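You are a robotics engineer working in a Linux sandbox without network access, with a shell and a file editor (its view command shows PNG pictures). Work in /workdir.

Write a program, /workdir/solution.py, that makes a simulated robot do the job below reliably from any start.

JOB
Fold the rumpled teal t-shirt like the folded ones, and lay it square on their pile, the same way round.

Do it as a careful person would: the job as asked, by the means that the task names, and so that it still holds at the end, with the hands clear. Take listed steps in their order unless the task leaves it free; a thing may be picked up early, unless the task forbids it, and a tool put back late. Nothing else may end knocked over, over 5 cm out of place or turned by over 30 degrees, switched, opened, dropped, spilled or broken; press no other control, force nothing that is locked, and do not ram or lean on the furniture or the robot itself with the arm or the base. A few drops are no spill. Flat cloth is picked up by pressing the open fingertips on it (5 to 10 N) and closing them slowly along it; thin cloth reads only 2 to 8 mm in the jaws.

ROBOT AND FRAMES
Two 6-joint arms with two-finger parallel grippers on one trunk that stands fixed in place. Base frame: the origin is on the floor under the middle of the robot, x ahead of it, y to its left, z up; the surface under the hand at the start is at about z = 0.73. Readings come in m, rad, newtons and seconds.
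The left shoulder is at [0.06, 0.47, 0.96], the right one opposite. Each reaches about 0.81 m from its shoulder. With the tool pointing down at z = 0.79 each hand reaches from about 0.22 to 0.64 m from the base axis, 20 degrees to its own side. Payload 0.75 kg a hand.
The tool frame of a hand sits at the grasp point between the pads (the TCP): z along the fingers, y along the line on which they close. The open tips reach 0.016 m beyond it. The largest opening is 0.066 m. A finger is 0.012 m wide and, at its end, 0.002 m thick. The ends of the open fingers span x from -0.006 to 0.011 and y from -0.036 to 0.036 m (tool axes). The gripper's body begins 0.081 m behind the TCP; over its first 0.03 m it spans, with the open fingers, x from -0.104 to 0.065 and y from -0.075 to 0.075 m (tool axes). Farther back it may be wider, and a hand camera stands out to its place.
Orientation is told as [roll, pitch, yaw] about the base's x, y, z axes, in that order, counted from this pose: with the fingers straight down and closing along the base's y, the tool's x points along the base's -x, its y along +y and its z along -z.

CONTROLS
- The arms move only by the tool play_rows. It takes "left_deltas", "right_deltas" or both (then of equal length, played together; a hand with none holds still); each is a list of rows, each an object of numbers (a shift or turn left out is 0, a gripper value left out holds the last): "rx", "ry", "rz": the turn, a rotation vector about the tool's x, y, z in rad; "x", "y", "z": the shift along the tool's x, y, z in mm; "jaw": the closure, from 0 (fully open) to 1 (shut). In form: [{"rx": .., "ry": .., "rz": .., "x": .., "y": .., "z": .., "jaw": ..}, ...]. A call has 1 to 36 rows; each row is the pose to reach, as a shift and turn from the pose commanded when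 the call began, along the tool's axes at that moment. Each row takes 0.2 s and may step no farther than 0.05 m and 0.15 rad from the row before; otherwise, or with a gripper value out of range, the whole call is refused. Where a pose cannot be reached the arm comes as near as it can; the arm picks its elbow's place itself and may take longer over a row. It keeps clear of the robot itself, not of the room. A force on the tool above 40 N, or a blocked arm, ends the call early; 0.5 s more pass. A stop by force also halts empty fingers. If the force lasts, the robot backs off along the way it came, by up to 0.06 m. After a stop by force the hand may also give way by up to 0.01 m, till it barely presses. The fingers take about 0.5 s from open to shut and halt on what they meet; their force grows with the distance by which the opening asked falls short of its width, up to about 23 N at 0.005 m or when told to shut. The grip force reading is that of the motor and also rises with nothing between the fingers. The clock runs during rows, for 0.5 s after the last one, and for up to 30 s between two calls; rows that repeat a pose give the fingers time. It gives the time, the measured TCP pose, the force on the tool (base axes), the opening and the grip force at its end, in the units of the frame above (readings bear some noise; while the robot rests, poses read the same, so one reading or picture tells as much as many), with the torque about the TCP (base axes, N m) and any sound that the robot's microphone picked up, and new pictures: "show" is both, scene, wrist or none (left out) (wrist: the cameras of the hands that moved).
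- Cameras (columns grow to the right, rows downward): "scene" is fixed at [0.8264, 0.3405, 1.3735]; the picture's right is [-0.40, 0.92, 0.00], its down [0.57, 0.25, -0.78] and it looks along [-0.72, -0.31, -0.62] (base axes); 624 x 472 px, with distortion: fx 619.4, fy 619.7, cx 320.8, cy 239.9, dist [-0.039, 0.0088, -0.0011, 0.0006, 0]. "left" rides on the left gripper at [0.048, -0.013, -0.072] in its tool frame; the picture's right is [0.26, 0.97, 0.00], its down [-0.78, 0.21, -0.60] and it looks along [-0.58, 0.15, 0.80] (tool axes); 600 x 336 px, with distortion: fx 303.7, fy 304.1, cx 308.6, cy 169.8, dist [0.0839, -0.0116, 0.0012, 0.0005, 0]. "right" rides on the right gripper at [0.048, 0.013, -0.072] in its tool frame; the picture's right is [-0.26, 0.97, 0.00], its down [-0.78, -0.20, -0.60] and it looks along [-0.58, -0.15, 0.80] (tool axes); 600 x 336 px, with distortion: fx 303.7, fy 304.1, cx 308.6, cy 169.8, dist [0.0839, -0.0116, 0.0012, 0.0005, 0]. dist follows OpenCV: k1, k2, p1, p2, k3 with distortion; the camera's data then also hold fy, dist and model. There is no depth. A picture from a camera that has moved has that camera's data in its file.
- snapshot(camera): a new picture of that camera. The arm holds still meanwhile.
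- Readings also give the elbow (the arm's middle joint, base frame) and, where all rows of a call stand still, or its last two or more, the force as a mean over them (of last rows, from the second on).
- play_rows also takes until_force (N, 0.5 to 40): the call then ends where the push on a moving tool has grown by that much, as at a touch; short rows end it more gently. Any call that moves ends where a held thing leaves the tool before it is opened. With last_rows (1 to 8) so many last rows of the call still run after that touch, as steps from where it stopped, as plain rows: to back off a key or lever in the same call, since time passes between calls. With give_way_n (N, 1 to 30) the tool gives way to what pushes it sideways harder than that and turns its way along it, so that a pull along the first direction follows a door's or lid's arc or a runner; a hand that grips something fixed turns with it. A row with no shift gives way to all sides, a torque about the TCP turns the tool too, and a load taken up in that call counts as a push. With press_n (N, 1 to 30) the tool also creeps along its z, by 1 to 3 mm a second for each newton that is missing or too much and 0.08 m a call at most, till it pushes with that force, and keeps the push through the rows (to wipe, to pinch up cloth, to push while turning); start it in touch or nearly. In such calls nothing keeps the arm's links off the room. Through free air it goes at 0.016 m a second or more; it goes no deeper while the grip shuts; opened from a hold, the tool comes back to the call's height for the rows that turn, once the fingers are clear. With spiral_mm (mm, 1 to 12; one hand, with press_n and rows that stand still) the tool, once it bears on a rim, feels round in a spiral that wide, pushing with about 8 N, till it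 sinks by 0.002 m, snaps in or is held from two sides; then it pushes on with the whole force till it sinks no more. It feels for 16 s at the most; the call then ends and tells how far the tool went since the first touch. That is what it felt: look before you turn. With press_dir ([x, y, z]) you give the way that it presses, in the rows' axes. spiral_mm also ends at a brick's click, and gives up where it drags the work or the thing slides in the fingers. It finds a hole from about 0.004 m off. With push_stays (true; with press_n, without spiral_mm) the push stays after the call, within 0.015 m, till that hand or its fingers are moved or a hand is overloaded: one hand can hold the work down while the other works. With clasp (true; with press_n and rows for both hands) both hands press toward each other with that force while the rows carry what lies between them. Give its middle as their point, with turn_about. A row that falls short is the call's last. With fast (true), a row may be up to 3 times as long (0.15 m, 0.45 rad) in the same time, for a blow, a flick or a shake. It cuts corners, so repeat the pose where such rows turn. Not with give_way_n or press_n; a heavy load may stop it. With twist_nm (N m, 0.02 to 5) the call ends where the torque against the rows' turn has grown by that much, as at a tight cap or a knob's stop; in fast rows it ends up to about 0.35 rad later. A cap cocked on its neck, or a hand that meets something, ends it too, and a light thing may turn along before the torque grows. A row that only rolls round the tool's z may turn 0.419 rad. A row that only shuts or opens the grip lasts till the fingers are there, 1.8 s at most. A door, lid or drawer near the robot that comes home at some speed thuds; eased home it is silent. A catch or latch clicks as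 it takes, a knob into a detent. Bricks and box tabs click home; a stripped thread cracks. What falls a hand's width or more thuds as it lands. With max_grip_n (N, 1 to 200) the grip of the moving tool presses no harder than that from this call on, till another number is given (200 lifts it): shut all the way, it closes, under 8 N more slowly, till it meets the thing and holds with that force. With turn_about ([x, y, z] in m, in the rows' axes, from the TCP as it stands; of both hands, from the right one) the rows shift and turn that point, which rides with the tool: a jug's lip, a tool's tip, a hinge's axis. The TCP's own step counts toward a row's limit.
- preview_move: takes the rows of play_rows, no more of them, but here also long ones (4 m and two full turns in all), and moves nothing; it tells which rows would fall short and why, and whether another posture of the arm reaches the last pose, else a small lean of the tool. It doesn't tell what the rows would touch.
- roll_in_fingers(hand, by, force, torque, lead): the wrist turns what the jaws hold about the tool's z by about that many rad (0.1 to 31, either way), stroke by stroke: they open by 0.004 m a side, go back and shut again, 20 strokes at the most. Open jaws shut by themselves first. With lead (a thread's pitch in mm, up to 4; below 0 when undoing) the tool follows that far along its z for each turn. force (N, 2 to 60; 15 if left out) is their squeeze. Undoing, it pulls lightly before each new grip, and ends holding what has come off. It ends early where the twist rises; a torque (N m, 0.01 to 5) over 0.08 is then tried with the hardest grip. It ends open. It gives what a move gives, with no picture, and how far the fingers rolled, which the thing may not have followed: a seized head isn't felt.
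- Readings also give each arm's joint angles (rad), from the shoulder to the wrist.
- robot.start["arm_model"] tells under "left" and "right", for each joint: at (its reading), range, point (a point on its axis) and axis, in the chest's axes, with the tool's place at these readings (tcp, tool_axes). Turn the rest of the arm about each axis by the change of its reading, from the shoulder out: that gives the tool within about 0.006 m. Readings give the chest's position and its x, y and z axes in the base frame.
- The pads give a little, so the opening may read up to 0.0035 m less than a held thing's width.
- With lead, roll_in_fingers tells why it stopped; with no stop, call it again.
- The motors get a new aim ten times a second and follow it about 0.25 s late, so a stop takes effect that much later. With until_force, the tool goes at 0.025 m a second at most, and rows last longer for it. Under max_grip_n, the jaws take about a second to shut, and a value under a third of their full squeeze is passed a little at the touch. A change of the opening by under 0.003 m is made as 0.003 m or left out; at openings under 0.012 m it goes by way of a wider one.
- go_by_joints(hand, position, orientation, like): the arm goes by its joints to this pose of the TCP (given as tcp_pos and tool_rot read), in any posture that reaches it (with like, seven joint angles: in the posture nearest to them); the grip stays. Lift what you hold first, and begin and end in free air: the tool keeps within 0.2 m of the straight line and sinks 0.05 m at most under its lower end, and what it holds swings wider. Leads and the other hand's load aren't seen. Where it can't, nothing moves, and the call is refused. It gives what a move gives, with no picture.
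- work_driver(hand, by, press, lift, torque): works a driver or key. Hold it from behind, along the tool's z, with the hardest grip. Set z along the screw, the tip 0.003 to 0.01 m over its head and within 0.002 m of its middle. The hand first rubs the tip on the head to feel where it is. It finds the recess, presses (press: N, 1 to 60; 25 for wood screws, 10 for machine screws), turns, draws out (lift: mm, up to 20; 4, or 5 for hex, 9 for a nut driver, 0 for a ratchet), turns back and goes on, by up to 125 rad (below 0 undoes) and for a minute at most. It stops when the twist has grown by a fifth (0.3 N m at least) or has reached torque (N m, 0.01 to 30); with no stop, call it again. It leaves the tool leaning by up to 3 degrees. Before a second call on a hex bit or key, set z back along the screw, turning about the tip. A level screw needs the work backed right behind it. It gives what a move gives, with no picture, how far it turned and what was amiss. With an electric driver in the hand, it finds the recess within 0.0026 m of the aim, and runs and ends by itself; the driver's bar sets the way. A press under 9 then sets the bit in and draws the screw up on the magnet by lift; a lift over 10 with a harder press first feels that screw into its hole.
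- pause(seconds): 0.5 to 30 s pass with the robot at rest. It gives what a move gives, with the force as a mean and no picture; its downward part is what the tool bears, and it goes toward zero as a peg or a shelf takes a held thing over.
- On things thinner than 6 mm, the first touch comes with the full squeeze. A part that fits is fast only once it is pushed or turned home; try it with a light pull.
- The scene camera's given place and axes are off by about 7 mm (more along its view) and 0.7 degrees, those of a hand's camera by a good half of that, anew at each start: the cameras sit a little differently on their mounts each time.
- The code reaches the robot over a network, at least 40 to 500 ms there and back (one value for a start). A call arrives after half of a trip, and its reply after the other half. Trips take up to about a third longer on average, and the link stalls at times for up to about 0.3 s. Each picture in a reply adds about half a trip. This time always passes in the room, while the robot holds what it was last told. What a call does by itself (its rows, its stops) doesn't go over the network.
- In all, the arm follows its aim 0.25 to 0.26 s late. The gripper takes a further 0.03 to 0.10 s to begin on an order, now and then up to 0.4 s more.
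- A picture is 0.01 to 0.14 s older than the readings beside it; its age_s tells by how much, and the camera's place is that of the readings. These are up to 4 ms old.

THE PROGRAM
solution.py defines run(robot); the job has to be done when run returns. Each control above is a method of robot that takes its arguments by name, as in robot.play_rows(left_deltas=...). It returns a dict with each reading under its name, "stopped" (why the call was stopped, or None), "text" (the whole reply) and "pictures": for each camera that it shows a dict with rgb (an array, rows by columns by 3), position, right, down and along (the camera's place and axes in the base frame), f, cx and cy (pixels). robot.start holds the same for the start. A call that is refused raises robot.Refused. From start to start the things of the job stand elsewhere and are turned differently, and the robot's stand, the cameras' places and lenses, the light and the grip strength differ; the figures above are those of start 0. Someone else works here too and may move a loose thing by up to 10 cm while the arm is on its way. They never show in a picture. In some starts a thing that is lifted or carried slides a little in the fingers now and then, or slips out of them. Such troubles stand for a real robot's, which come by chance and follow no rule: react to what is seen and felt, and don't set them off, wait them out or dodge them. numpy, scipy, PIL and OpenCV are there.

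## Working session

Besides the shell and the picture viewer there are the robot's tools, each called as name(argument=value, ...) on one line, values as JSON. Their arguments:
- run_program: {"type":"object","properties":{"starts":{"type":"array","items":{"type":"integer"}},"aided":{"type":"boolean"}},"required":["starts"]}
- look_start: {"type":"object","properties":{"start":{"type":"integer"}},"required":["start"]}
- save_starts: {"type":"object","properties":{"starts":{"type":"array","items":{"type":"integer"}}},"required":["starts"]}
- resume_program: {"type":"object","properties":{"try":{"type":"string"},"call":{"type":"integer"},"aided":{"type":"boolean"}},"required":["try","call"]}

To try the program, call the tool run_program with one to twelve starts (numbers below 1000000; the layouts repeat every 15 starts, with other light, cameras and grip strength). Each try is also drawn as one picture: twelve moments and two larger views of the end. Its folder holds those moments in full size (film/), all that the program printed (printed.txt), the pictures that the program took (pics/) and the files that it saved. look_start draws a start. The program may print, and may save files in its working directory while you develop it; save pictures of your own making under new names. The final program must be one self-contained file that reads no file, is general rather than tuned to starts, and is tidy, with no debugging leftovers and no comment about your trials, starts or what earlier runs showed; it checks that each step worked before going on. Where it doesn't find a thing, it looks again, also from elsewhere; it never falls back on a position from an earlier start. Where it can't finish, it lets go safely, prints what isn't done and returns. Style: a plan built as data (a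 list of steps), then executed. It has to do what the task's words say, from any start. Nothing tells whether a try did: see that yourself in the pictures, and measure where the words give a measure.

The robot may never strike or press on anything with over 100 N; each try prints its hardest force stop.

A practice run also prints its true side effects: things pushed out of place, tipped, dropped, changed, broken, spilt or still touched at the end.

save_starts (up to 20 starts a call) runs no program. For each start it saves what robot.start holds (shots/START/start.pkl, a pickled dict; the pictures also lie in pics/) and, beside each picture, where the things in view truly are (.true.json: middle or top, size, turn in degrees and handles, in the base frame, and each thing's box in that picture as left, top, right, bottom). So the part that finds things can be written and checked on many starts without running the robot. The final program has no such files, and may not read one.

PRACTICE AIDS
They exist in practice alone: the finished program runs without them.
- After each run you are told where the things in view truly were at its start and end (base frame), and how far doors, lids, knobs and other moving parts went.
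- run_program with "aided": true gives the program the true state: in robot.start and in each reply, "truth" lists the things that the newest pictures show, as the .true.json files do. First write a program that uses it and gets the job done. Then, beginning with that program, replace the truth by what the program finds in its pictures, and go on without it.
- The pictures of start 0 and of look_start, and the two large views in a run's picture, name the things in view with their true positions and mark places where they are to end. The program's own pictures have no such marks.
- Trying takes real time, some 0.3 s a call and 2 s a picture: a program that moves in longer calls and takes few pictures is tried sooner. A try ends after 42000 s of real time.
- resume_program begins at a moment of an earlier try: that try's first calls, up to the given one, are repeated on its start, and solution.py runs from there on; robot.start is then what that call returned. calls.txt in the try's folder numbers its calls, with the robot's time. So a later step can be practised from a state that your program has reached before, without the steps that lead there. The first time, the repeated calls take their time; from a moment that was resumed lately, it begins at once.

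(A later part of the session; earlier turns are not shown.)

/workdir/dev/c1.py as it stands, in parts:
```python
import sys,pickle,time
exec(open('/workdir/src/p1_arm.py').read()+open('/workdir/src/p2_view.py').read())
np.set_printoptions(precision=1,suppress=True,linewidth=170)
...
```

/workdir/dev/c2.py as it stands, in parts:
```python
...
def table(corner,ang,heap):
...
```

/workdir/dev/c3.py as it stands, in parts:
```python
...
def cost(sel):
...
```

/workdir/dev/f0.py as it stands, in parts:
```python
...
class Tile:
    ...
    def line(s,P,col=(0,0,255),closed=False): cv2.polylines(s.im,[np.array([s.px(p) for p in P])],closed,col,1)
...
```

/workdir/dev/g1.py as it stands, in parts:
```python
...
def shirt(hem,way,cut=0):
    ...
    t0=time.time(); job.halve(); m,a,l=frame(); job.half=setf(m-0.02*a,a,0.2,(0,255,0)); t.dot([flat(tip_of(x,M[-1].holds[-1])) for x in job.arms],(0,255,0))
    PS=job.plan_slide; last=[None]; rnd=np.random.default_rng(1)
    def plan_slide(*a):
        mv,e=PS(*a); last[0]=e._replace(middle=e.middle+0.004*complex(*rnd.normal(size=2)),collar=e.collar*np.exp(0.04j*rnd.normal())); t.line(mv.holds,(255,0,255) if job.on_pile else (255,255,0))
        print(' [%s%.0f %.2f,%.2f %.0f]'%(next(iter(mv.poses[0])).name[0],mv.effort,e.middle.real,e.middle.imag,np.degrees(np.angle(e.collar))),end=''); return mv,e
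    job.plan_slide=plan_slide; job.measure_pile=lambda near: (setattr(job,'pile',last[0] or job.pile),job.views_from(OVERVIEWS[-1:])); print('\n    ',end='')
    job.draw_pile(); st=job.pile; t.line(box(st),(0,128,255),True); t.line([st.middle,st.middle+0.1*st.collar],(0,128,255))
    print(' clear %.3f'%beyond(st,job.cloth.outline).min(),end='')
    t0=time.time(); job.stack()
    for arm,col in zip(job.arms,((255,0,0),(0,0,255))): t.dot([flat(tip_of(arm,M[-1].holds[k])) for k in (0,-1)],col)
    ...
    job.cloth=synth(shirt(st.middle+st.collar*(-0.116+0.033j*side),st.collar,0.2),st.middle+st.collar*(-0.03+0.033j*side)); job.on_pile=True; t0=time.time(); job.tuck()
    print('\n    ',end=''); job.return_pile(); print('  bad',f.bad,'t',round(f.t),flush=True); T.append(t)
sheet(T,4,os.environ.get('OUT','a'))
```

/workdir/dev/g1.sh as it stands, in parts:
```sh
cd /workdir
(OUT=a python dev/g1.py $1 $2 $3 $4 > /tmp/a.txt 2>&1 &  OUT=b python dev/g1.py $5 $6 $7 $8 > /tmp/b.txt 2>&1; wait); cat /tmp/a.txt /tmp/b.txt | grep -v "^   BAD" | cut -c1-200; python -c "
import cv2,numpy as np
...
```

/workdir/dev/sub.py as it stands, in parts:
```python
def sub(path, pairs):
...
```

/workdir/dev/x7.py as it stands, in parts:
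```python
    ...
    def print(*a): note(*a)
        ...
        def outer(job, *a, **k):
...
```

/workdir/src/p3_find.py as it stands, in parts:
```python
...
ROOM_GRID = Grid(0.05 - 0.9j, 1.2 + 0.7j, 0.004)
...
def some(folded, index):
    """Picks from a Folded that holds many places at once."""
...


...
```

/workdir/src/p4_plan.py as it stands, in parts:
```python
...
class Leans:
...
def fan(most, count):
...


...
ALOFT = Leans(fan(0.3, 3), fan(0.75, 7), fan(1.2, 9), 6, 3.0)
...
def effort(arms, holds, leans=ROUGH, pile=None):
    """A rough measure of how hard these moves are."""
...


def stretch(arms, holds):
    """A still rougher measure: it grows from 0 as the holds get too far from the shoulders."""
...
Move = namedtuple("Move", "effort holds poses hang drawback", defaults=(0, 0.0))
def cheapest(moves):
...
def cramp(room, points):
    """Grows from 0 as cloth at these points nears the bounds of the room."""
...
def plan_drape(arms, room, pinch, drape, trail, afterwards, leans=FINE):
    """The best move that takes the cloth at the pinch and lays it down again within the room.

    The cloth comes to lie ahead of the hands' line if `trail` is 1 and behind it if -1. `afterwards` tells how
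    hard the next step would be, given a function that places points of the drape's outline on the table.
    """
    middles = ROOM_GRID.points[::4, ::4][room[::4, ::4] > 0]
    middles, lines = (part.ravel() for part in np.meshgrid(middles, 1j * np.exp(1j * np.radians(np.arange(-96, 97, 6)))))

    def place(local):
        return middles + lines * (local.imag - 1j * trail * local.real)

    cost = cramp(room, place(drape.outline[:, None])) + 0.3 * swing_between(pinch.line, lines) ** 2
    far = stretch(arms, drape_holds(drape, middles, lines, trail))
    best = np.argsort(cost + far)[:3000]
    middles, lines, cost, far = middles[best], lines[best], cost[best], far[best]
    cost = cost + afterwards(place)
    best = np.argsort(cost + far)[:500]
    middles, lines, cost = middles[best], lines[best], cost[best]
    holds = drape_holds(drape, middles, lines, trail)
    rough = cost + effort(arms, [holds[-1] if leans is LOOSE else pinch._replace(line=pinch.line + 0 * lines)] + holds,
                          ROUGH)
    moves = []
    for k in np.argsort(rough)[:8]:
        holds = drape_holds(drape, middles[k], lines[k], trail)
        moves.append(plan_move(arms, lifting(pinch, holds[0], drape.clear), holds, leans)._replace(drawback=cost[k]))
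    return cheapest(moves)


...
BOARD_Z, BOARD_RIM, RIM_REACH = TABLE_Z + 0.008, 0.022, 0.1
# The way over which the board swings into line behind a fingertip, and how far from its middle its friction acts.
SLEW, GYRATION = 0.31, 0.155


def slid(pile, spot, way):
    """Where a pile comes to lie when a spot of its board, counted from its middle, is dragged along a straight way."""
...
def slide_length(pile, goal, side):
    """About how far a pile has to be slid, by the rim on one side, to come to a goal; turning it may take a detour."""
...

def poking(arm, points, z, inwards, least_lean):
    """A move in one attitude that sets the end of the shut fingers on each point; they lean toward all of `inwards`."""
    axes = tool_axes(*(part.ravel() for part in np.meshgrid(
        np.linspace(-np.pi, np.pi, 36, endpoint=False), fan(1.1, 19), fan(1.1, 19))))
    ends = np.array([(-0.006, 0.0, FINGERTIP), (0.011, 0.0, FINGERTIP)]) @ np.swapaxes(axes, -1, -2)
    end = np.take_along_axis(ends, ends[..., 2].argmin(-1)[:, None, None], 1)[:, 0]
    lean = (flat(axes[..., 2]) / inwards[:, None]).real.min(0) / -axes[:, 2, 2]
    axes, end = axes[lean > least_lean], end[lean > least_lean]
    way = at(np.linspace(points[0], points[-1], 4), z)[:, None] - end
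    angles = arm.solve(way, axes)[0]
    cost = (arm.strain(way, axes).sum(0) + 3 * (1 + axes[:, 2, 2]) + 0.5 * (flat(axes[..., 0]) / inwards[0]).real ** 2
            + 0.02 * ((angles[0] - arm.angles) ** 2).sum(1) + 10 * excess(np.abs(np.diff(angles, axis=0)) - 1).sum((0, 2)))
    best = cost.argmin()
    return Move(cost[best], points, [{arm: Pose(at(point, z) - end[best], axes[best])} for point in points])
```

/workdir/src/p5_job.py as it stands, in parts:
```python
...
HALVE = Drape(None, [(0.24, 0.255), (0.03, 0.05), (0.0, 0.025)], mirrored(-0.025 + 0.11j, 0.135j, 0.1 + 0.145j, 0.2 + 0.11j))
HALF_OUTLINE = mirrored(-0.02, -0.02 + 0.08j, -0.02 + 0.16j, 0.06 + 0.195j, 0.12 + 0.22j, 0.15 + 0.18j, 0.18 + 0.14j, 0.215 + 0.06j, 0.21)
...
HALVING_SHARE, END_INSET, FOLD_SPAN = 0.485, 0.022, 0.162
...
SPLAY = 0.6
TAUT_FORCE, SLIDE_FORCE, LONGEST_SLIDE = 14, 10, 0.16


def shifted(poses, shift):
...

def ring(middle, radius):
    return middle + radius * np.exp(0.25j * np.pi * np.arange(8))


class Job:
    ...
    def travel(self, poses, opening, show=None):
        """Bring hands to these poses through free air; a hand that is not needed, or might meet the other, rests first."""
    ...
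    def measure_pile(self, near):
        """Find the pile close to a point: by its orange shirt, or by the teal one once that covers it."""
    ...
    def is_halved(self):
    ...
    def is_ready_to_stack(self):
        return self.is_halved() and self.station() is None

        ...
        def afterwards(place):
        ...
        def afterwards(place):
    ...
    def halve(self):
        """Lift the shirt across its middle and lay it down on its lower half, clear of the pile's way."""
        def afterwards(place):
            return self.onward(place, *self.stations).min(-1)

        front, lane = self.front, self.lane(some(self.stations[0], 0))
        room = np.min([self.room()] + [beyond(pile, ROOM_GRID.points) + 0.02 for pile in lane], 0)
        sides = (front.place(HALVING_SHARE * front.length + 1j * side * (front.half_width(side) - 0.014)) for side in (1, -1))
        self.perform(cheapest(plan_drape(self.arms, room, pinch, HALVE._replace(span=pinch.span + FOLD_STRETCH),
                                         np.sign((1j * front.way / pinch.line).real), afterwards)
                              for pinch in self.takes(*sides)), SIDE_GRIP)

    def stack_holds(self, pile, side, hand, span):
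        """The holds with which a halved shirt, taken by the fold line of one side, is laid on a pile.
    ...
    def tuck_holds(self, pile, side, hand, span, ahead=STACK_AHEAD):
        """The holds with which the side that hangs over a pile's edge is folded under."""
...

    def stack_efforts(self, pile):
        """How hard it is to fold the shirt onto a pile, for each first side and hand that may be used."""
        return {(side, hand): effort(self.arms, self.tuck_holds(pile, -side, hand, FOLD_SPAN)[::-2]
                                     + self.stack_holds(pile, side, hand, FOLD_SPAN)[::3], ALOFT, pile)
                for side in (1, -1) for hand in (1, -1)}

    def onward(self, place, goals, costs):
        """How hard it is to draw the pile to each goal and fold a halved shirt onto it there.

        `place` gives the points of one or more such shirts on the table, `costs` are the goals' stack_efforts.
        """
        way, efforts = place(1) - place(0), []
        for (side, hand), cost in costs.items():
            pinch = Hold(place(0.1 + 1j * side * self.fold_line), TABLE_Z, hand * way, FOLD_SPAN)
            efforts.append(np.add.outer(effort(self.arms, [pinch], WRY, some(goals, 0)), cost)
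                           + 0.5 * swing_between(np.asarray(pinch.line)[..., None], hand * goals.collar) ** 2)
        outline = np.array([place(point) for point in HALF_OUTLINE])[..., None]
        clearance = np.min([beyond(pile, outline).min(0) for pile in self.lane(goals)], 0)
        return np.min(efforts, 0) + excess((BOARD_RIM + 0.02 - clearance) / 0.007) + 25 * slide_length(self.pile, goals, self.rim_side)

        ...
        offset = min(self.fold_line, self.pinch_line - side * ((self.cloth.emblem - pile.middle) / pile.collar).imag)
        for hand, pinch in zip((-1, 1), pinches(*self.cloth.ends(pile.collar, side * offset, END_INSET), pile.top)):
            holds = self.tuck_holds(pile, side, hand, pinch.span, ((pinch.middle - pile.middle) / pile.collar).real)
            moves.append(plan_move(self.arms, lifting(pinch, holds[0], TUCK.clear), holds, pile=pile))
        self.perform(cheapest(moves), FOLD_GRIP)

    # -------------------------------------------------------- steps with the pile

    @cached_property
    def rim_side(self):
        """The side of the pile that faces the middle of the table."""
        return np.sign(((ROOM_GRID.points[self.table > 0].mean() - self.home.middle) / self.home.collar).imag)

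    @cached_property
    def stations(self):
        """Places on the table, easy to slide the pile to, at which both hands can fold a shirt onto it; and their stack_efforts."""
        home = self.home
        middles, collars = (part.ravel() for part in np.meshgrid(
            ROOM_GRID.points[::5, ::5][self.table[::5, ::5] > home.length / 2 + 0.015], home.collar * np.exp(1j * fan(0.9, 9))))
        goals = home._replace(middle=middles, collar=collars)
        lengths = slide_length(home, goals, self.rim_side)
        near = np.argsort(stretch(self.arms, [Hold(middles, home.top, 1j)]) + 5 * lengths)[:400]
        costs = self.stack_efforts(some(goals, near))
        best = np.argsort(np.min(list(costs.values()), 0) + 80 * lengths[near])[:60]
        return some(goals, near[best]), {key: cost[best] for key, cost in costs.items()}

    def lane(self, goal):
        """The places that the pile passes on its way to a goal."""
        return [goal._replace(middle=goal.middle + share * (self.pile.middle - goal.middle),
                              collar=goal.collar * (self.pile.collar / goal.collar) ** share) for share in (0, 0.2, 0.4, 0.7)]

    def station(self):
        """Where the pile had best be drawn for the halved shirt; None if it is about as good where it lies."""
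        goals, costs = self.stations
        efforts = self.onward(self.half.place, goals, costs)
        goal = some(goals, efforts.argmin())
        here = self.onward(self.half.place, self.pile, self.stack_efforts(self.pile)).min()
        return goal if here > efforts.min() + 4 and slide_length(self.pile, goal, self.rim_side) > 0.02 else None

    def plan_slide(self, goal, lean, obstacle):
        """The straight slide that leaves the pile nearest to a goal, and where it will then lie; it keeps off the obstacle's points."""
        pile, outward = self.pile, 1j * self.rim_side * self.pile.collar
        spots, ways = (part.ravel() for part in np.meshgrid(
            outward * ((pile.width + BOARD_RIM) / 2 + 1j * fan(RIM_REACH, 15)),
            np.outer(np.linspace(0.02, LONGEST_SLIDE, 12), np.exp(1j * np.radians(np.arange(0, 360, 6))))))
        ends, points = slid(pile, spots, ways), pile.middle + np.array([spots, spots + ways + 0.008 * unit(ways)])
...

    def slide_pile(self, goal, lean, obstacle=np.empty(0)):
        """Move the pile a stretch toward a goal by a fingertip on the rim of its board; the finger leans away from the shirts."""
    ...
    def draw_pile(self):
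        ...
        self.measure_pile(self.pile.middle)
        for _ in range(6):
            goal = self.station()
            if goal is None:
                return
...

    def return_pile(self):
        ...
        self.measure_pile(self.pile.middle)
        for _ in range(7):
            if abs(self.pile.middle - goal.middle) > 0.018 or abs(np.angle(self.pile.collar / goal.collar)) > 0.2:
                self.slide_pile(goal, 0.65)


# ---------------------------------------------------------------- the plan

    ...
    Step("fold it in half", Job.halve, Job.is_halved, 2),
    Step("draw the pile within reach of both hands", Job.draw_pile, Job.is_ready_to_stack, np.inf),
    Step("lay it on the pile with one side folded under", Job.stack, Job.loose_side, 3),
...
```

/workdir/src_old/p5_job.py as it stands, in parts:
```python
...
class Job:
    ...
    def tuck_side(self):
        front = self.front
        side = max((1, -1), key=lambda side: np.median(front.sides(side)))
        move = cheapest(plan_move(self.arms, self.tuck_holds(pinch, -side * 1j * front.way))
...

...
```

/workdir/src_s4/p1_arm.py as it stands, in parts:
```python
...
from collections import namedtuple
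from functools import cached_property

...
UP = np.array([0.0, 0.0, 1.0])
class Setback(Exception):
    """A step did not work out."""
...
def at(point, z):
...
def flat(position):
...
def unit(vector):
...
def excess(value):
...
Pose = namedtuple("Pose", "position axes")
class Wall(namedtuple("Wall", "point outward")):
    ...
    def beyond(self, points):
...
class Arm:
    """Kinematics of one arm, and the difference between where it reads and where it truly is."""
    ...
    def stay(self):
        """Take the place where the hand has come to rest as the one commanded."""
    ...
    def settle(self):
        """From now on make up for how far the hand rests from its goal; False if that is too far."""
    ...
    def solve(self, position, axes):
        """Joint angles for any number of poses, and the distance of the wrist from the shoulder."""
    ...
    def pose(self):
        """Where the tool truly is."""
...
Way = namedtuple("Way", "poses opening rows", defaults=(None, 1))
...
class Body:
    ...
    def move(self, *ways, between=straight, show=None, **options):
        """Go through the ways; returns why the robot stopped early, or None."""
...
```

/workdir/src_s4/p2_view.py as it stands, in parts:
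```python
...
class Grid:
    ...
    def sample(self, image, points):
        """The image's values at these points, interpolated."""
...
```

```bash
cd /workdir; free -g | head -2; python - <<'EOF'
import sys; sys.path.insert(0,'dev')
from sub import sub
s=open('src/p5_job.py').read()
a=s.index('    @cached_property\n    def stations'); b=s.index('    def lane(')
s=s[:a]+'''    @cached_property
    def stations(self):
        """Places at which both hands can fold a shirt onto the pile, and their stack_efforts: for each way
        that the pile may be turned, those nearest to its home."""
        home, cells = self.home, ROOM_GRID.points[::5, ::5][self.table[::5, ::5] > self.home.length / 2 + 0.01]
        goals = home._replace(middle=cells + np.zeros((len(SLANTS), 1)), collar=home.collar * np.exp(1j * SLANTS)[:, None] + 0 * cells)
        far = np.min([stretch(self.arms, holds) for holds in self.key_holds(goals).values()], 0)
        rows = np.arange(len(SLANTS))[:, None]
        goals = some(goals, (np.argsort(excess(far - 4) + np.abs(cells - home.middle))[:, :60] + rows * len(cells)).ravel())
        costs = self.stack_efforts(goals)
        merits = np.min(list(costs.values()), 0) + 150 * np.abs(goals.middle - home.middle)
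        best = (np.argsort(merits.reshape(-1, 60))[:, :20] + rows * 60).ravel()
        return some(goals, best), {key: cost[best] for key, cost in costs.items()}

'''+s[b:]
open('src/p5_job.py','w').write(s)
sub('p5_job.py',[
("""    def stack_efforts(self, pile):
        \"\"\"How hard it is to fold the shirt onto a pile, for each first side and hand that may be used.\"\"\"
        return {(side, hand): effort(self.arms, self.tuck_holds(pile, -side, hand, FOLD_SPAN)[::-2]
                                     + self.stack_holds(pile, side, hand, FOLD_SPAN)[::3], ALOFT, pile)
                for side in (1, -1) for hand in (1, -1)}
""","""    def key_holds(self, pile):
        \"\"\"The first and last holds of both folds onto a pile, for each first side and hand that may be used.\"\"\"
        return {(side, hand): self.tuck_holds(pile, -side, hand, FOLD_SPAN)[::-2] + self.stack_holds(pile, side, hand, FOLD_SPAN)[::3]
                for side in (1, -1) for hand in (1, -1)}

    def stack_efforts(self, pile):
        return {key: effort(self.arms, holds, ALOFT, pile) for key, holds in self.key_holds(pile).items()}
"""),
("""        front, lane = self.front, self.lane(some(self.stations[0], 0))
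        room = np.min([self.room()] + [beyond(pile, ROOM_GRID.points) + 0.02 for pile in lane], 0)
""","""        front = self.front
"""),
("plan_drape(self.arms, room, pinch, HALVE","plan_drape(self.arms, self.room(), pinch, HALVE"),
("WRY, some(goals, 0)), cost)","WRY), cost)"),
("""        outline = np.array([place(point) for point in HALF_OUTLINE])[..., None]
        clearance = np.min([beyond(pile, outline).min(0) for pile in self.lane(goals)], 0)
""","""        outline = np.array([place(point) for point in HALF_OUTLINE])[..., None]
        clearance = reduce(np.minimum, (beyond(pile, point) for pile in self.lane(goals) for point in outline))
"""),
("TAUT_FORCE, SLIDE_FORCE, LONGEST_SLIDE = 14, 10, 0.16","""TAUT_FORCE, SLIDE_FORCE, LONGEST_SLIDE = 14, 10, 0.16
# How far the pile may be turned while the shirt is folded onto it.
SLANTS = np.radians(np.arange(-75, 76, 15))"""),
("for _ in range(6):\n            goal = self.station()","for _ in range(10):\n            goal = self.station()"),
("for _ in range(7):\n","for _ in range(10):\n"),
])
sub('p1_arm.py',[("from functools import cached_property","from functools import cached_property, reduce")])
sub('p4_plan.py',[("ROOM_GRID.points[::4, ::4][room[::4, ::4] > 0]","ROOM_GRID.points[::5, ::5][room[::5, ::5] > 0]"),("np.arange(-96, 97, 6)","np.arange(-96, 97, 8)"),("[:3000]","[:4000]")])
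EOF
time bash dev/g1.sh 105 106 107 108 109 112 113 115
```

```text
               total        used        free      shared  buff/cache   available
Mem:               3           0           3           0           0           3
105 eff 2.2  2.9+5 (3s)  2.0+0 (6s)  0.3+16 (24s)
     [r1 0.64,-0.14 46] [r1 0.55,-0.12 64] [r0 0.59,-0.12 76] [l0 0.51,-0.14 100] clear 0.022  6.6+0 (1s)  0.5+0 (0s)
     [r1 0.64,-0.19 84] [r1 0.73,-0.25 74] [r1 0.72,-0.21 60] [r1 0.75,-0.23 60] [r1 0.74,-0.21 57] [r1 0.75,-0.24 55]  bad 0 t 324
106 eff 0.4  0.7+0 (2s)  1.1+0 (5s)  0.6+6 (22s)
     [r0 0.40,-0.22 -19] [l0 0.43,-0.18 -30] clear 0.031  3.7+0 (1s)  0.4+0 (1s)
     [l2 0.40,-0.29 -10] [r1 0.42,-0.35 -1]  bad 0 t 213
107 eff 0.1  0.3+0 (3s)  1.1+0 (5s)  0.9+10 (23s)
     [r0 0.38,-0.36 -9] [r0 0.40,-0.22 -30] [l0 0.43,-0.20 -41] clear 0.023  1.0+0 (1s)  0.4+0 (0s)
     [l1 0.40,-0.21 -33] [r11 0.39,-0.37 -25]   BAD row right 4 [ 0.412 -0.083  0.827] [ 1.08  1.23  0.52 -0.76  1.91  2.42] 0.598
 [r1 0.38,-0.50 -4]  bad 13 t 238
108 eff 0.0  0.4+0 (3s)  1.1+0 (5s)  0.9+10 (24s)
     [r0 0.38,-0.37 -10] [r0 0.39,-0.24 -31] [l0 0.43,-0.20 -44] clear 0.024  1.0+0 (1s)  0.4+0 (1s)
     [l9 0.40,-0.34 -27]   BAD row left 15 [ 0.356 -0.194  0.757] [-1.09  1.24  0.72 -0.59  0.4   0.64] 0.585
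 [r1 0.42,-0.48 -10] [r1 0.41,-0.51 -4]  bad 2 t 238
109 eff 1.0  1.4+7 (3s)  2.0+0 (6s)  1.0+22 (25s)
     [r0 0.64,-0.33 38] [r0 0.51,-0.26 27] [r0 0.44,-0.16 9] [r1 0.44,-0.17 4] [r1 0.45,-0.18 2] [r0 0.44,-0.17 -1] [l0 0.43,-0.17 2] [l0 0.45,-0.17 -3] [r1 0.44,-0.19 -1] [r0 0.44,-0.18 -8] clear 0.0
  1.7+0 (1s)
     [l2 0.47,-0.10 -4] [l5 0.55,-0.22 8]   BAD row left 15 [ 0.438 -0.142  0.757] [-0.92  1.24  0.71 -0.77  0.52  1.02] 0.586
 [r1 0.66,-0.32 21] [r1 0.77,-0.39 28] [r1 0.75,-0.35 25] [r1 0.79,-0.36 23] [r1 0.79,-0.35 19] [r1 0.79,-0.36 23] [r1 0.79,-0.37 26] [r1 0.79,-0.35 25]  bad 7 t 480
112 eff 5.2  5.8+8 (3s)  1.6+0 (5s)  1.2+22 (25s)
     [r0 0.62,-0.35 39] [r0 0.50,-0.27 27] [r0 0.43,-0.16 5] [r1 0.45,-0.19 -4] [r0 0.44,-0.17 -3] [r1 0.45,-0.18 -7] [l0 0.46,-0.19 -10] [r0 0.45,-0.18 -8] [l1 0.46,-0.18 -9] [l0 0.46,-0.19 -13] clea
  2.0+0 (0s)
     [l6 0.50,-0.12 -13]   BAD row left 1 [ 0.51  -0.098  0.755] [-0.87  1.22  0.75 -0.36  0.36  1.14] 0.583
 [l5 0.53,-0.24 6]   BAD row left 15 [ 0.415 -0.154  0.755] [-0.97  1.23  0.74 -0.7   0.48  1.61] 0.584
 [r1 0.65,-0.34 19] [r1 0.75,-0.41 25] [r1 0.74,-0.37 21] [r1 0.77,-0.39 23] [r1 0.76,-0.37 21] [r1 0.77,-0.38 25] [r1 0.77,-0.39 28] [r1 0.76,-0.37 29]  bad 10 t 480
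113 eff 2.3  2.7+0 (3s)  1.1+0 (5s)  0.5+5 (24s)
     [r0 0.41,-0.21 -25] [l0 0.46,-0.19 -39] clear 0.026  2.6+0 (1s)  0.5+0 (1s)
     [l1 0.39,-0.27 -11] [r1 0.37,-0.30 0]  bad 0 t 200
115 eff 0.0  0.3+0 (3s)  1.3+0 (5s)  0.5+9 (23s)
     [r0 0.41,-0.28 -13] [l1 0.43,-0.19 -30] clear 0.023  2.7+0 (1s)  0.4+0 (0s)
     [l1 0.43,-0.28 -18] [r1 0.47,-0.41 -3]  bad 0 t 214
real	2m52.472s
user	5m1.170s
sys	0m24.067s
```

```bash
cd /workdir; python - <<'EOF'
exec(open('/workdir/dev/f0.py').read())
a=Arm('right',-1); a.angles=np.zeros(6)
for phi in np.arange(0,181,20):
    out=[]
    for r in np.arange(0.4,0.76,0.02):
        p=flat(a.shoulder)+r*np.exp(0.5j); a.angles=np.array([0.5,0,1.5,0,1.5,0])
        m=poking(a,np.array([p,p]),BOARD_Z,np.exp(1j*(0.5+np.radians([phi-10,phi+10]))),0.6); out.append('%3.0f'%min(m.effort,99))
    print('%3d'%phi,*out)
print('   ',*['%3.0f'%(100*r) for r in np.arange(0.4,0.76,0.02)])
EOF
```

```text
  0   1   1   1   1   1   1   1   1   1   1   1   1   1   1   1   1   5  19
 20   1   1   1   1   1   1   1   1   1   1   1   1   1   1   1   1   5  19
 40   1   1   1   1   1   1   1   1   1   1   1   1   1   1   1   1   5  19
 60   1   1   1   1   1   1   1   1   1   1   1   1   1   1   1   1   5  22
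 80   1   1   1   1   1   1   1   1   1   1   1   1   1   1   2   6  19  45
100   1   1   1   1   1   1   1   1   1   1   1   1   2   9  21  46  94  99
120   1   1   1   1   1   1   1   1   1   2   5  18  44  93  99  99  99  99
140   1   1   1   1   1   1   1   4  19  55  99  99  99  99  99  99  99  99
160   1   1   1   1   1   8  49  99  99  99  99  99  99  99  99  99  99  99
180   1   1   1   1  10  99  99  99  99  99  99  99  99  99  99  99  99  99
     40  42  44  46  48  50  52  54  56  58  60  62  64  66  68  70  72  74
```

```bash
cd /workdir; python - <<'EOF'
import sys; sys.path.insert(0,'dev')
from sub import sub
sub('p4_plan.py',[
("""SLEW, GYRATION = 0.31, 0.155
""","""SLEW, GYRATION = 0.31, 0.155
# A finger on the rim leans away from the shirts by at least this slope.
RIM_LEAN = 0.6
"""),
("""def poking(arm, points, z, inwards, least_lean):
    \"\"\"A move in one attitude that sets the end of the shut fingers on each point; they lean toward all of `inwards`.\"\"\"
""","""def overreach(arms, points, inwards):
    \"\"\"Grows from 0 as neither hand can go from one point of the rim to another, the shirts lying toward `inwards`.\"\"\"
    outs = np.array([points - flat(arm.shoulder) for arm in arms])
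    return excess((np.abs(outs) - np.interp(np.abs(np.angle(outs / inwards)), (1.2, 2.8), (0.69, 0.47))) / 0.02).sum(1).min(0)


def first_slide(arms, pile, goal, side, hindrance):
    \"\"\"Search for the fewest straight slides that bring a pile close to a goal.

    Returns the first one's two points and the pile's place after it, or None if it is close enough.
    `hindrance` tells what speaks against places of the pile and of the fingertip.
    \"\"\"
    def miss(piles):
        return (np.abs(piles.middle - goal.middle) / 0.013) ** 2 + (np.angle(piles.collar / goal.collar) / 0.13) ** 2

    spots, ways = (part.ravel() for part in np.meshgrid(
        1j * side * ((pile.width + BOARD_RIM) / 2 + 1j * fan(RIM_REACH, 7)),
        np.outer(np.linspace(0.03, 0.16, 6), np.exp(1j * np.radians(np.arange(0, 360, 10))))))
    piles, costs, best, slides, firsts = some(pile, [0]), np.zeros(1), (miss(pile) - 1, None), None, None
    for _ in range(8):
        before, action = np.divmod(np.arange(len(costs) * len(ways)), len(ways))
        starts = some(piles, before)
        spot, way = starts.collar * spots[action], starts.collar * ways[action]
        ends, points = slid(starts, spot, way), starts.middle + np.array([spot, spot + way + 0.008 * unit(way)])
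        inwards = -1j * side * np.array([starts.collar, ends.collar])
        costs = costs[before] + 1 + 2 * np.abs(way) + overreach(arms, points, inwards) + hindrance(ends, points)
        slides, firsts = (slides, firsts[before]) if slides else ((points, ends), action)
        totals = costs + miss(ends)
        if totals.min() < best[0]:
            best = (totals.min(), firsts[totals.argmin()])
        order = np.argsort(costs + 15 * slide_length(ends, goal, side))
        cells = np.round(ends.middle[order] / 0.025) + 100 * np.round(np.angle(ends.collar[order]) / 0.1)
        kept = order[np.sort(np.unique(cells, return_index=True)[1])[:50]]
        piles, costs, firsts = some(ends, kept), costs[kept], firsts[kept]
        if costs.min() > best[0]:
            break
    return None if best[1] is None else (slides[0][:, best[1]], some(slides[1], best[1]))


def poking(arm, points, inwards):
    \"\"\"A move in one attitude that sets the end of the shut fingers on points of the rim, the shirts lying toward `inwards`.\"\"\"
"""),
("axes, end = axes[lean > least_lean], end[lean > least_lean]","axes, end = axes[lean > RIM_LEAN], end[lean > RIM_LEAN]"),
("points[-1], 4), z)[:, None]","points[-1], 4), BOARD_Z)[:, None]"),
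("Pose(at(point, z) - end[best]","Pose(at(point, BOARD_Z) - end[best]"),
])
s=open('src/p5_job.py').read()
a=s.index('    def plan_slide('); b=s.index('# ---------------------------------------------------------------- the plan')
s=s[:a]+'''    def slide_pile(self, goal, cloth=()):
        """Move the pile a stretch toward a goal by a fingertip on the rim of its board, keeping off these points of cloth.

        False if there is no need.
        """
        def hindrance(piles, points):
            clearance = reduce(np.minimum, (beyond(piles, point) for point in cloth), np.inf)
            return (excess((brink - ROOM_GRID.sample(self.table, piles.middle)) / 0.01) + excess((BOARD_RIM + 0.01 - clearance) / 0.005)
                    + excess((0.02 - ROOM_GRID.sample(self.table, points)) / 0.02).sum(0))

        body, brink = self.body, min(0.11, ROOM_GRID.sample(self.table, self.home.middle))
        slide = first_slide(self.arms, self.pile, goal, self.rim_side, hindrance)
        if slide is None:
            return False
        points, end = slide
        inwards = -1j * self.rim_side * np.array([self.pile.collar, end.collar])
        first, last = cheapest(poking(arm, points, inwards) for arm in self.arms).poses
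        arm, aside = next(iter(first)), at(-0.015 * inwards, 0.0)
        self.travel(shifted(first, 2 * aside[0] + 0.13 * UP), 0.0)
        if (body.move(Way(shifted(first, aside[0] + 0.012 * UP), rows=10), Way(shifted(first, 0.5 * aside[0] + 0.008 * UP)))
                or not arm.settle() or body.move(Way(shifted(first, 0.005 * UP)), Way(first))):
            raise Setback("the hand cannot get at the board")
        self.pile_moved = True
        body.move(Way(first, rows=4), Way(last, rows=int(abs(points[1] - points[0]) / 0.014) + 1),
                  press_n=SLIDE_FORCE, press_dir=(-arm.command.axes[2]).tolist())
        rest = {arm: arm.pose()}
        body.move(Way(shifted(rest, 2.5 * aside[1] + 0.06 * UP)), Way(shifted(rest, 4 * aside[1] + 0.22 * UP)),
                  Way(shifted(rest, 4 * aside[1] + 0.18 * UP), rows=2))
        arm.stay()
        self.measure_pile(end.middle)
        return True

    def draw_pile(self):
        """Slide the pile up to the halved shirt."""
        self.measure_pile(self.pile.middle)
        for _ in range(MOST_SLIDES):
            goal = self.station()
            if goal is None or not self.slide_pile(goal, self.cloth.outline[::12]):
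                return

    def return_pile(self):
        """Slide the pile back, stopping a little short so that the board stays on the table."""
        goal = self.home._replace(middle=self.home.middle + 0.01j * self.rim_side * self.home.collar)
        self.measure_pile(self.pile.middle)
        for _ in range(MOST_SLIDES):
            if not self.slide_pile(goal):
                return


'''+s[b:]
s=s.replace("TAUT_FORCE, SLIDE_FORCE, LONGEST_SLIDE = 14, 10, 0.16","TAUT_FORCE, SLIDE_FORCE, MOST_SLIDES = 14, 10, 10")
open('src/p5_job.py','w').write(s)
s=open('dev/g1.py').read()
a=s.index("    PS=job.plan_slide"); b=s.index("job.measure_pile=lambda")
s=s[:a]+"""    last=[None]; rnd=np.random.default_rng(1)
    def first_slide(*a):
        t1=time.time(); o=FS(*a)
        if o is None: return o
        p,e=o; last[0]=e._replace(middle=e.middle+0.004*complex(*rnd.normal(size=2)),collar=e.collar*np.exp(0.04j*rnd.normal())); t.line(p,(255,0,255) if job.on_pile else (255,255,0))
        mv=cheapest(poking(x,p,-1j*np.array([job.pile.collar,e.collar])) for x in job.arms)
        print(' [%s%.0f %.2f,%.2f %.0f]'%(next(iter(mv.poses[0])).name[0],mv.effort,e.middle.real,e.middle.imag,np.degrees(np.angle(e.collar))),end=''); return o
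    """+s[b:]
s=s.replace("T=[]\n","T=[]; FS=first_slide\n").replace("round(f.t),flush","round(f.t),'mem',__import__('resource').getrusage(0).ru_maxrss//1024,flush")
open('dev/g1.py','w').write(s)
EOF
sed -i 's/cut -c1-200/cut -c1-300/' dev/g1.sh; time bash dev/g1.sh 105 106 107 108 109 112 113 115
```

```text
105 eff 2.2  2.9+5 (4s)  2.0+0 (6s)  0.3+16 (27s)
     [r1 0.67,-0.22 61] [r1 0.57,-0.11 76] [r1 0.67,-0.15 104] [r1 0.55,-0.13 117] clear 0.038  11.9+1 (1s)  0.6+0 (1s)
     [r1 0.49,-0.07 94] [l1 0.60,-0.12 71] [r1 0.69,-0.25 60] [r1 0.75,-0.23 53]  bad 0 t 297 mem 526
106 eff 0.4  0.7+0 (3s)  1.1+0 (5s)  0.6+6 (23s)
     [r1 0.38,-0.21 -11] [l1 0.44,-0.17 -29] clear 0.024  3.6+1 (1s)  0.4+0 (0s)
     [l1 0.41,-0.27 -4] [r1 0.42,-0.35 -0]  bad 0 t 217 mem 540
107 eff 0.1  0.3+0 (3s)  1.1+0 (5s)  0.9+10 (24s)
     [r1 0.39,-0.36 -12] [r1 0.39,-0.28 -13]   BAD row right 5 [ 0.379 -0.115  0.967] [ 0.92  0.91  0.52 -0.25  2.2   0.59] 0.598
 [l1 0.45,-0.20 -40] clear 0.025  1.0+0 (1s)  0.4+0 (1s)
     [l1 0.42,-0.27 -23] [r1 0.40,-0.40 -17] [r1 0.37,-0.50 1]  bad 1 t 237 mem 543
108 eff 0.0  0.4+0 (3s)  1.1+0 (5s)  0.9+10 (24s)
     [r1 0.36,-0.40 -12] [r1 0.38,-0.28 -26]   BAD row right 4 [ 0.377 -0.122  0.928] [ 0.86  0.99  0.52 -0.08  2.23  0.74] 0.598
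 [l1 0.41,-0.23 -38] [l1 0.43,-0.21 -47] clear 0.033  1.0+0 (1s)  0.4+0 (0s)
     [l1 0.39,-0.29 -25] [r1 0.36,-0.36 -8] [r1 0.41,-0.51 0]  bad 5 t 257 mem 544
109 eff 1.0  1.4+7 (4s)  2.0+0 (7s)  1.0+22 (27s)
     [r1 0.64,-0.33 40] [r1 0.53,-0.25 23] [r1 0.42,-0.17 15]   BAD row right 4 [ 0.271 -0.044  0.932] [ 1.18  0.98  0.52 -0.22  2.2   0.49] 0.598
 [r1 0.50,-0.25 -2] [r1 0.42,-0.17 0]   BAD row right 5 [ 0.288 -0.05   0.958] [ 1.15  0.93  0.52 -0.22  2.2   0.65] 0.598
 [r1 0.46,-0.23 -10] [l1 0.46,-0.18 -16] clear 0.020  13.5+5 (1s)   BAD row left 1 [ 0.327 -0.244  0.826] [-1.21  1.23  0.59 -0.01  0.32 -0.62] 0.594
  1.5+0 (0s)
     [l2 0.41,-0.10 -2] [l1 0.47,-0.21 21] [r1 0.52,-0.26 28] [r1 0.64,-0.31 37] [r1 0.79,-0.36 46]  bad 7 t 363 mem 526
112 eff 5.2  5.8+8 (3s)  1.6+0 (6s)  1.2+22 (26s)
     [r1 0.62,-0.36 41] [r1 0.50,-0.26 29] [r1 0.40,-0.16 12]   BAD row right 5 [ 0.265 -0.045  0.966] [ 1.22  0.93  0.52 -0.3   2.24  1.72] 0.598
 [r1 0.49,-0.25 -10] [l2 0.46,-0.18 -14] clear 0.022  15.8+9 (1s)   BAD row left 1 [ 0.333 -0.245  0.826] [-1.23  1.24  0.58  0.25  0.3  -0.71] 0.595
  1.6+0 (0s)
     [l1 0.38,-0.10 1] [l1 0.46,-0.22 17] [r1 0.57,-0.31 33] [r1 0.69,-0.39 50] [r1 0.78,-0.37 44]  bad 4 t 333 mem 538
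113 eff 2.3  2.7+0 (3s)  1.1+0 (5s)  0.5+5 (24s)
     [r1 0.37,-0.21 -18]   BAD row right 0 [ 0.315 -0.056  0.784] [ 1.05  1.23  0.52 -0.1   1.98  0.43] 0.598
 [l1 0.45,-0.20 -42] clear 0.029  2.6+0 (1s)  0.4+0 (0s)
     [l1 0.37,-0.22 -16] [r1 0.37,-0.30 0]  bad 6 t 203 mem 544
115 eff 0.0  0.3+0 (3s)  1.3+0 (5s)  0.5+9 (23s)
     [r1 0.40,-0.27 -5] [l1 0.43,-0.19 -26] clear 0.025  3.0+0 (1s)  0.5+0 (0s)
     [l1 0.44,-0.26 -20] [r1 0.47,-0.39 -4]  bad 0 t 204 mem 549
real	2m43.519s
user	4m51.563s
sys	0m25.489s
```

```bash
cd /workdir; python - <<'EOF'
import sys; sys.path.insert(0,'dev')
from sub import sub
sub('p4_plan.py',[
("""    Returns the first one's two points and the pile's place after it, or None if it is close enough.
""","""    Returns the first of them, or None if the pile is close enough.
"""),
("""def first_slide(""","""# Where the fingertip is set down and where it ends, and where the pile then lies.
Slide = namedtuple("Slide", "points pile")


def first_slide("""),
("else (slides[0][:, best[1]], some(slides[1], best[1]))","else Slide(slides.points[:, best[1]], some(slides.pile, best[1]))"),
("if slides else ((points, ends), action)","if slides else (Slide(points, ends), action)"),
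("np.linspace(0.03, 0.16, 6)","np.linspace(0.02, 0.16, 7)"),
("/ 0.013) ** 2","/ 0.012) ** 2"),
("""    def place(local):
        return middles + lines * (local.imag - 1j * trail * local.real)

    cost = cramp(room, place(drape.outline[:, None])) + 0.3""","""    def place(local, part=slice(None)):
        return middles[part] + lines[part] * (local.imag - 1j * trail * local.real)

    cost = cramp(room, place(drape.outline[:, None])) + 0.3"""),
("    cost = cost + afterwards(place)\n","    cost = cost + np.concatenate([afterwards(partial(place, part=slice(k, k + 500))) for k in range(0, len(cost), 500)])\n"),
])
sub('p1_arm.py',[("cached_property, reduce","cached_property, partial, reduce")])
s=open('src/p5_job.py').read()
a=s.index('    def station('); b=s.index('# ---------------------------------------------------------------- the plan')
s=s[:a]+'''    def next_slide(self, goal, cloth=()):
        """The slide that takes the pile on toward a goal, keeping it on the table and off these points of cloth."""
        def hindrance(piles, points):
            clearance = reduce(np.minimum, (beyond(piles, point) for point in cloth), np.inf)
            return (excess((brink - ROOM_GRID.sample(self.table, piles.middle)) / 0.01) + excess((BOARD_RIM + 0.012 - clearance) / 0.005)
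                    + excess((0.02 - ROOM_GRID.sample(self.table, points)) / 0.02).sum(0))

        brink = min(0.11, ROOM_GRID.sample(self.table, self.home.middle))
        return first_slide(self.arms, self.pile, goal, self.rim_side, hindrance)

    def next_draw(self):
        """The slide toward the best station for the halved shirt; None if the pile lies about as well already."""
        goals, costs = self.stations
        efforts = self.onward(self.half.place, goals, costs)
        if self.onward(self.half.place, self.pile, self.stack_efforts(self.pile)).min() < efforts.min() + 2:
            return None
        return self.next_slide(some(goals, efforts.argmin()), self.cloth.outline[::12])

    def next_return(self):
        """The slide toward the pile's home; it stops a little short, so that the board stays on the table."""
        return self.next_slide(self.home._replace(middle=self.home.middle + 0.01j * self.rim_side * self.home.collar))

    def slide(self, points, end):
        """Drag the board by a fingertip that presses on its rim and leans away from the shirts."""
        body, inwards = self.body, -1j * self.rim_side * np.array([self.pile.collar, end.collar])
        first, last = cheapest(poking(arm, points, inwards) for arm in self.arms).poses
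        arm, aside = next(iter(first)), at(-0.015 * inwards[0], 0.0)
        back = -first[arm].axes[:, 2]
        self.travel(shifted(first, 0.05 * back + 0.09 * UP), 0.0)
        if (body.move(Way(shifted(first, aside + 0.012 * UP), rows=10), Way(shifted(first, 0.5 * aside + 0.008 * UP)))
                or not arm.settle() or body.move(Way(shifted(first, 0.005 * UP)), Way(first))):
            raise Setback("the hand cannot get at the board")
        self.pile_moved = True
        body.move(Way(first, rows=4), Way(last, rows=int(abs(points[1] - points[0]) / 0.014) + 1),
                  press_n=SLIDE_FORCE, press_dir=(-arm.command.axes[2]).tolist())
        rest = {arm: arm.pose()}
        body.move(Way(shifted(rest, 0.07 * back + 0.015 * UP)), Way(shifted(rest, 0.1 * back + 0.14 * UP)),
                  Way(shifted(rest, 0.1 * back + 0.1 * UP), rows=2))
        arm.stay()
        self.measure_pile(end.middle)

    def move_pile(self, next_slide):
        self.measure_pile(self.pile.middle)
        for slide in islice(iter(next_slide, None), MOST_SLIDES):
            self.slide(*slide)

    def draw_pile(self):
        self.move_pile(self.next_draw)

    def return_pile(self):
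        self.move_pile(self.next_return)


'''+s[b:]
open('src/p5_job.py','w').write(s)
sub('p5_job.py',[
("self.is_halved() and self.station() is None","self.is_halved() and self.next_draw() is None"),
("np.arange(-75, 76, 15)","np.arange(-90, 76, 15)"),
("costs = self.stack_efforts(goals)\n","costs = self.stack_efforts(goals._replace(middle=goals.middle + 0.01 * unit(home.middle - goals.middle)))\n"),
("+ 25 * slide_length(self.pile","+ 12 * slide_length(self.pile"),
("Job.is_ready_to_stack, np.inf","Job.is_ready_to_stack, 4"),
])
sub('p1_arm.py',[("partial, reduce\n","partial, reduce\nfrom itertools import islice\n")])
EOF
time bash dev/g1.sh 105 106 107 108 109 112 113 115
```

```text
105 eff 2.2  2.9+5 (4s)  2.0+0 (7s)  0.3+13 (25s)
     [r1 0.68,-0.21 57] [r1 0.57,-0.11 72] [r1 0.67,-0.13 100] [r1 0.54,-0.13 113] clear 0.033  9.9+0 (1s)  0.5+0 (1s)
     [r1 0.68,-0.16 98] [r1 0.58,-0.16 81] [r1 0.69,-0.25 65] [r1 0.76,-0.24 51]  bad 0 t 297 mem 391
106 eff 0.4  0.7+0 (3s)  1.1+0 (6s)  0.7+4 (23s)
     [r1 0.38,-0.25 -14]   BAD row right 4 [ 0.314 -0.075  0.935] [ 1.03  0.98  0.52 -0.09  2.24  0.73] 0.598
 [l1 0.43,-0.16 -27] clear 0.021  2.9+1 (1s)  0.4+0 (0s)
     [l1 0.43,-0.27 -8] [r1 0.42,-0.35 -1]  bad 5 t 215 mem 398
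107 eff 0.1  0.3+0 (3s)  1.1+0 (6s)  0.9+6 (25s)
     [r1 0.39,-0.38 -10] [r1 0.38,-0.29 -16] [l1 0.44,-0.22 -42] clear 0.037  1.3+0 (1s)  0.5+0 (1s)
     [l1 0.37,-0.29 -14] [r1 0.41,-0.42 -5] [r1 0.37,-0.50 3]  bad 0 t 240 mem 402
108 eff 0.0  0.4+0 (3s)  1.1+0 (5s)  0.9+6 (25s)
     [r1 0.38,-0.37 -13] [r1 0.38,-0.25 -28]   BAD row right 4 [ 0.337 -0.088  0.929] [ 0.98  0.99  0.52 -0.12  2.22  0.67] 0.598
 [l1 0.43,-0.21 -47] clear 0.032  1.0+0 (1s)  0.4+0 (0s)
     [l1 0.38,-0.29 -25] [r1 0.43,-0.40 -26] [r1 0.40,-0.51 -3]  bad 5 t 240 mem 402
109 eff 1.0  1.4+7 (4s)  2.0+0 (6s)  2.1+12 (25s)
     [r1 0.65,-0.32 36] [r1 0.52,-0.27 31] [r1 0.42,-0.17 15]   BAD row right 5 [ 0.281 -0.044  0.975] [ 1.22  0.91  0.52 -0.4   2.19  1.51] 0.598
 [r1 0.44,-0.19 9] [l1 0.40,-0.14 5] [l1 0.42,-0.16 -4] [l1 0.43,-0.20 -10] [l1 0.46,-0.18 -22] clear 0.023  6.0+26 (1s)  2.4+0 (0s)
     [l1 0.39,-0.05 -4] [l1 0.42,-0.16 13] [r1 0.52,-0.26 29] [r1 0.63,-0.33 49] [r1 0.75,-0.35 53] [r1 0.79,-0.35 47]  bad 1 t 393 mem 391
112 eff 5.2  5.8+8 (4s)  1.6+0 (6s)  2.5+11 (27s)
     [r1 0.62,-0.36 41] [r1 0.52,-0.27 21] [r1 0.42,-0.16 8]   BAD row right 4 [ 0.283 -0.048  0.929] [ 1.16  0.99  0.52 -0.23  2.2   0.46] 0.598
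 [l1 0.41,-0.18 8] [l1 0.38,-0.15 7] [l1 0.40,-0.17 -2] [l1 0.39,-0.15 -1] [l1 0.43,-0.19 -12] [l1 0.45,-0.21 -13] [l1 0.43,-0.18 -18] clear 0.029  6.8+0 (1s)  0.5+0 (0s)
     [l1 0.39,-0.07 -1] [l1 0.47,-0.20 14] [r1 0.56,-0.29 37] [r1 0.69,-0.35 39] [r1 0.76,-0.38 46]  bad 4 t 398 mem 397
113 eff 2.3  2.7+0 (3s)  1.1+0 (5s)  0.6+3 (25s)
     [r1 0.36,-0.22 -13]   BAD row right 4 [ 0.291 -0.062  0.932] [ 1.07  0.98  0.52 -0.06  2.24  0.79] 0.598
 [l1 0.43,-0.17 -42] clear 0.021  3.6+0 (1s)  0.4+0 (1s)
     [l1 0.37,-0.21 -16] [r1 0.37,-0.29 2]  bad 5 t 199 mem 400
115 eff 0.0  0.3+0 (3s)  1.3+0 (5s)  0.9+5 (22s)
     [r1 0.41,-0.28 -13]   BAD row right 4 [ 0.348 -0.098  0.937] [ 0.96  0.98  0.52 -0.14  2.24  0.64] 0.598
 [l1 0.42,-0.16 -30] clear 0.029  2.2+0 (1s)  0.4+0 (0s)
     [l1 0.41,-0.27 -12] [r1 0.48,-0.40 -1]  bad 5 t 217 mem 402
real	2m50.290s
user	5m6.821s
sys	0m19.114s
```

```bash
cd /workdir; python - <<'EOF'
import sys; sys.path.insert(0,'dev')
from sub import sub
sub('p4_plan.py',[
("np.linspace(0.02, 0.16, 7), np.exp(1j * np.radians(np.arange(0, 360, 10)))","np.linspace(0.02, 0.16, 9), np.exp(1j * np.radians(np.arange(0, 360, 8)))"),
("""        costs = costs[before] + 1 + 2 * np.abs(way) + overreach(arms, points, inwards) + hindrance(ends, points)
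""","""        to_go = slide_length(ends, goal, side)
        costs = costs[before] + 1 + 4 * to_go + overreach(arms, points, inwards) + hindrance(ends, points)
"""),
("order = np.argsort(costs + 15 * slide_length(ends, goal, side))","order = np.argsort(costs + 12 * to_go)"),
("[:50]]","[:40]]"),
("""    way = at(np.linspace(points[0], points[-1], 4), BOARD_Z)[:, None] - end
    angles = arm.solve(way, axes)[0]
""","""    way, lift = at(np.linspace(*points, 4), BOARD_Z)[:, None] - end, 0.11 * UP - 0.06 * axes[..., 2]
    way = np.r_[way[:1] + lift, way, way[-1:] + lift]
    angles = arm.solve(way, axes)[0]
"""),
("""    return Move(cost[best], points, [{arm: Pose(at(point, BOARD_Z) - end[best], axes[best])} for point in points])""",
"""    return Move(cost[best], points, [{arm: Pose(position, axes[best])} for position in way[[0, 1, -2, -1], best]])"""),
("""    \"\"\"A move in one attitude that sets the end of the shut fingers on points of the rim, the shirts lying toward `inwards`.\"\"\"""",
"""    \"\"\"A move in one attitude: down with the shut fingers on one point of the rim, along to another, and up again.\"\"\""""),
])
sub('p5_job.py',[
("excess((BOARD_RIM + 0.012 - clearance) / 0.005)\n","crush(clearance)\n"),
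("excess((BOARD_RIM + 0.02 - clearance) / 0.007) + 12","crush(clearance) + 12"),
("""def ring(""",'''def crush(clearance):
    """Grows from 0 as the board comes close to cloth that lies so far from the pile's shirts."""
    return excess((BOARD_RIM + 0.02 - clearance) / 0.007) + excess((0.07 - clearance) / 0.035)


def ring('''),
("        first, last = cheapest(poking","        above, first, last, away = cheapest(poking"),
("""        back = -first[arm].axes[:, 2]
        self.travel(shifted(first, 0.05 * back + 0.09 * UP), 0.0)
""","""        self.travel(above, 0.0)
"""),
("""        body.move(Way(shifted(rest, 0.07 * back + 0.015 * UP)), Way(shifted(rest, 0.1 * back + 0.14 * UP)),
                  Way(shifted(rest, 0.1 * back + 0.1 * UP), rows=2))
""","""        away = shifted(rest, away[arm].position - last[arm].position)
        body.move(Way(shifted(away, -0.09 * UP)), Way(shifted(away, 0.03 * UP)), Way(away, rows=2))
"""),
])
EOF
time bash dev/g1.sh 105 106 107 108 109 112 113 115
```

```text
105 eff 2.2  2.9+5 (4s)  2.0+0 (6s)  0.3+14 (24s)
     [r1 0.68,-0.21 57] [r1 0.59,-0.08 65] [r1 0.68,-0.12 94] [r1 0.54,-0.14 113] clear 0.035  11.7+0 (1s)  0.5+0 (0s)
     [r1 0.67,-0.15 95] [r1 0.60,-0.14 76] [r1 0.68,-0.24 63] [r1 0.76,-0.23 50]  bad 0 t 295 mem 391
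106 eff 0.4  0.7+0 (3s)  1.1+0 (5s)  0.7+4 (21s)
     [r1 0.39,-0.21 -13] [l1 0.43,-0.16 -27] clear 0.026  2.8+0 (1s)  0.4+0 (0s)
     [l1 0.41,-0.27 -5] [r1 0.42,-0.35 -1]  bad 0 t 214 mem 399
107 eff 0.1  0.3+0 (3s)  1.1+0 (5s)  1.0+7 (22s)
     [r1 0.32,-0.37 -12] [r14 0.37,-0.28 -38]   BAD row right 4 [ 0.372 -0.112  0.942] [ 0.94  0.97  0.52 -0.25  2.21  1.81] 0.598
 [l1 0.41,-0.23 -51] clear 0.040  1.4+0 (1s)  0.4+0 (0s)
     [l1 0.33,-0.30 -24] [r1 0.34,-0.43 -2] [r1 0.37,-0.50 1]  bad 2 t 239 mem 400
108 eff 0.0  0.4+0 (3s)  1.1+0 (5s)  0.9+7 (22s)
     [r1 0.39,-0.37 -14] [r1 0.38,-0.24 -27] [l1 0.42,-0.24 -43] [l1 0.43,-0.21 -47] clear 0.033  1.0+0 (1s)  0.4+0 (0s)
     [l1 0.39,-0.29 -27] [r1 0.41,-0.42 -18] [r1 0.41,-0.51 -3]  bad 0 t 255 mem 406
109 eff 1.0  1.4+7 (4s)  2.0+0 (6s)  2.1+12 (24s)
     [r1 0.64,-0.35 43] [r1 0.52,-0.27 26] [r1 0.42,-0.16 11] [r1 0.49,-0.24 -5] [r1 0.40,-0.17 1] [r1 0.45,-0.21 -11] [l1 0.47,-0.18 -22] clear 0.028  7.5+26 (1s)  2.0+0 (1s)
     [l1 0.37,-0.09 0] [l1 0.45,-0.20 20] [r1 0.56,-0.29 32] [r1 0.71,-0.33 40] [r1 0.79,-0.35 42]  bad 0 t 363 mem 391
112 eff 5.2  5.8+8 (3s)  1.6+0 (5s)  2.5+12 (24s)
     [r1 0.62,-0.35 38] [r1 0.50,-0.26 24] [r3 0.40,-0.16 9] [r1 0.46,-0.22 -5] [l1 0.41,-0.17 -2] [l1 0.42,-0.19 -9] [l1 0.46,-0.18 -23] clear 0.028  6.6+8 (1s)  1.8+0 (1s)
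     [l1 0.37,-0.09 -1] [l1 0.44,-0.20 18] [r1 0.55,-0.29 30] [r1 0.70,-0.34 39] [r1 0.76,-0.37 46]  bad 0 t 362 mem 399
113 eff 2.3  2.7+0 (3s)  1.1+0 (5s)  0.6+4 (23s)
     [l5 0.38,-0.21 -21] [l1 0.43,-0.18 -36] clear 0.030  3.8+0 (1s)  0.4+0 (0s)
     [l1 0.38,-0.24 -14] [r1 0.37,-0.30 1]  bad 0 t 210 mem 401
115 eff 0.0  0.3+0 (3s)  1.3+0 (5s)  0.9+5 (22s)
     [r1 0.40,-0.27 -5] [l1 0.43,-0.16 -29] clear 0.043  4.9+0 (1s)  0.4+0 (0s)
     [l1 0.38,-0.27 -5] [r1 0.48,-0.40 -2]  bad 0 t 217 mem 405
real	2m38.168s
user	4m46.173s
sys	0m18.301s
```

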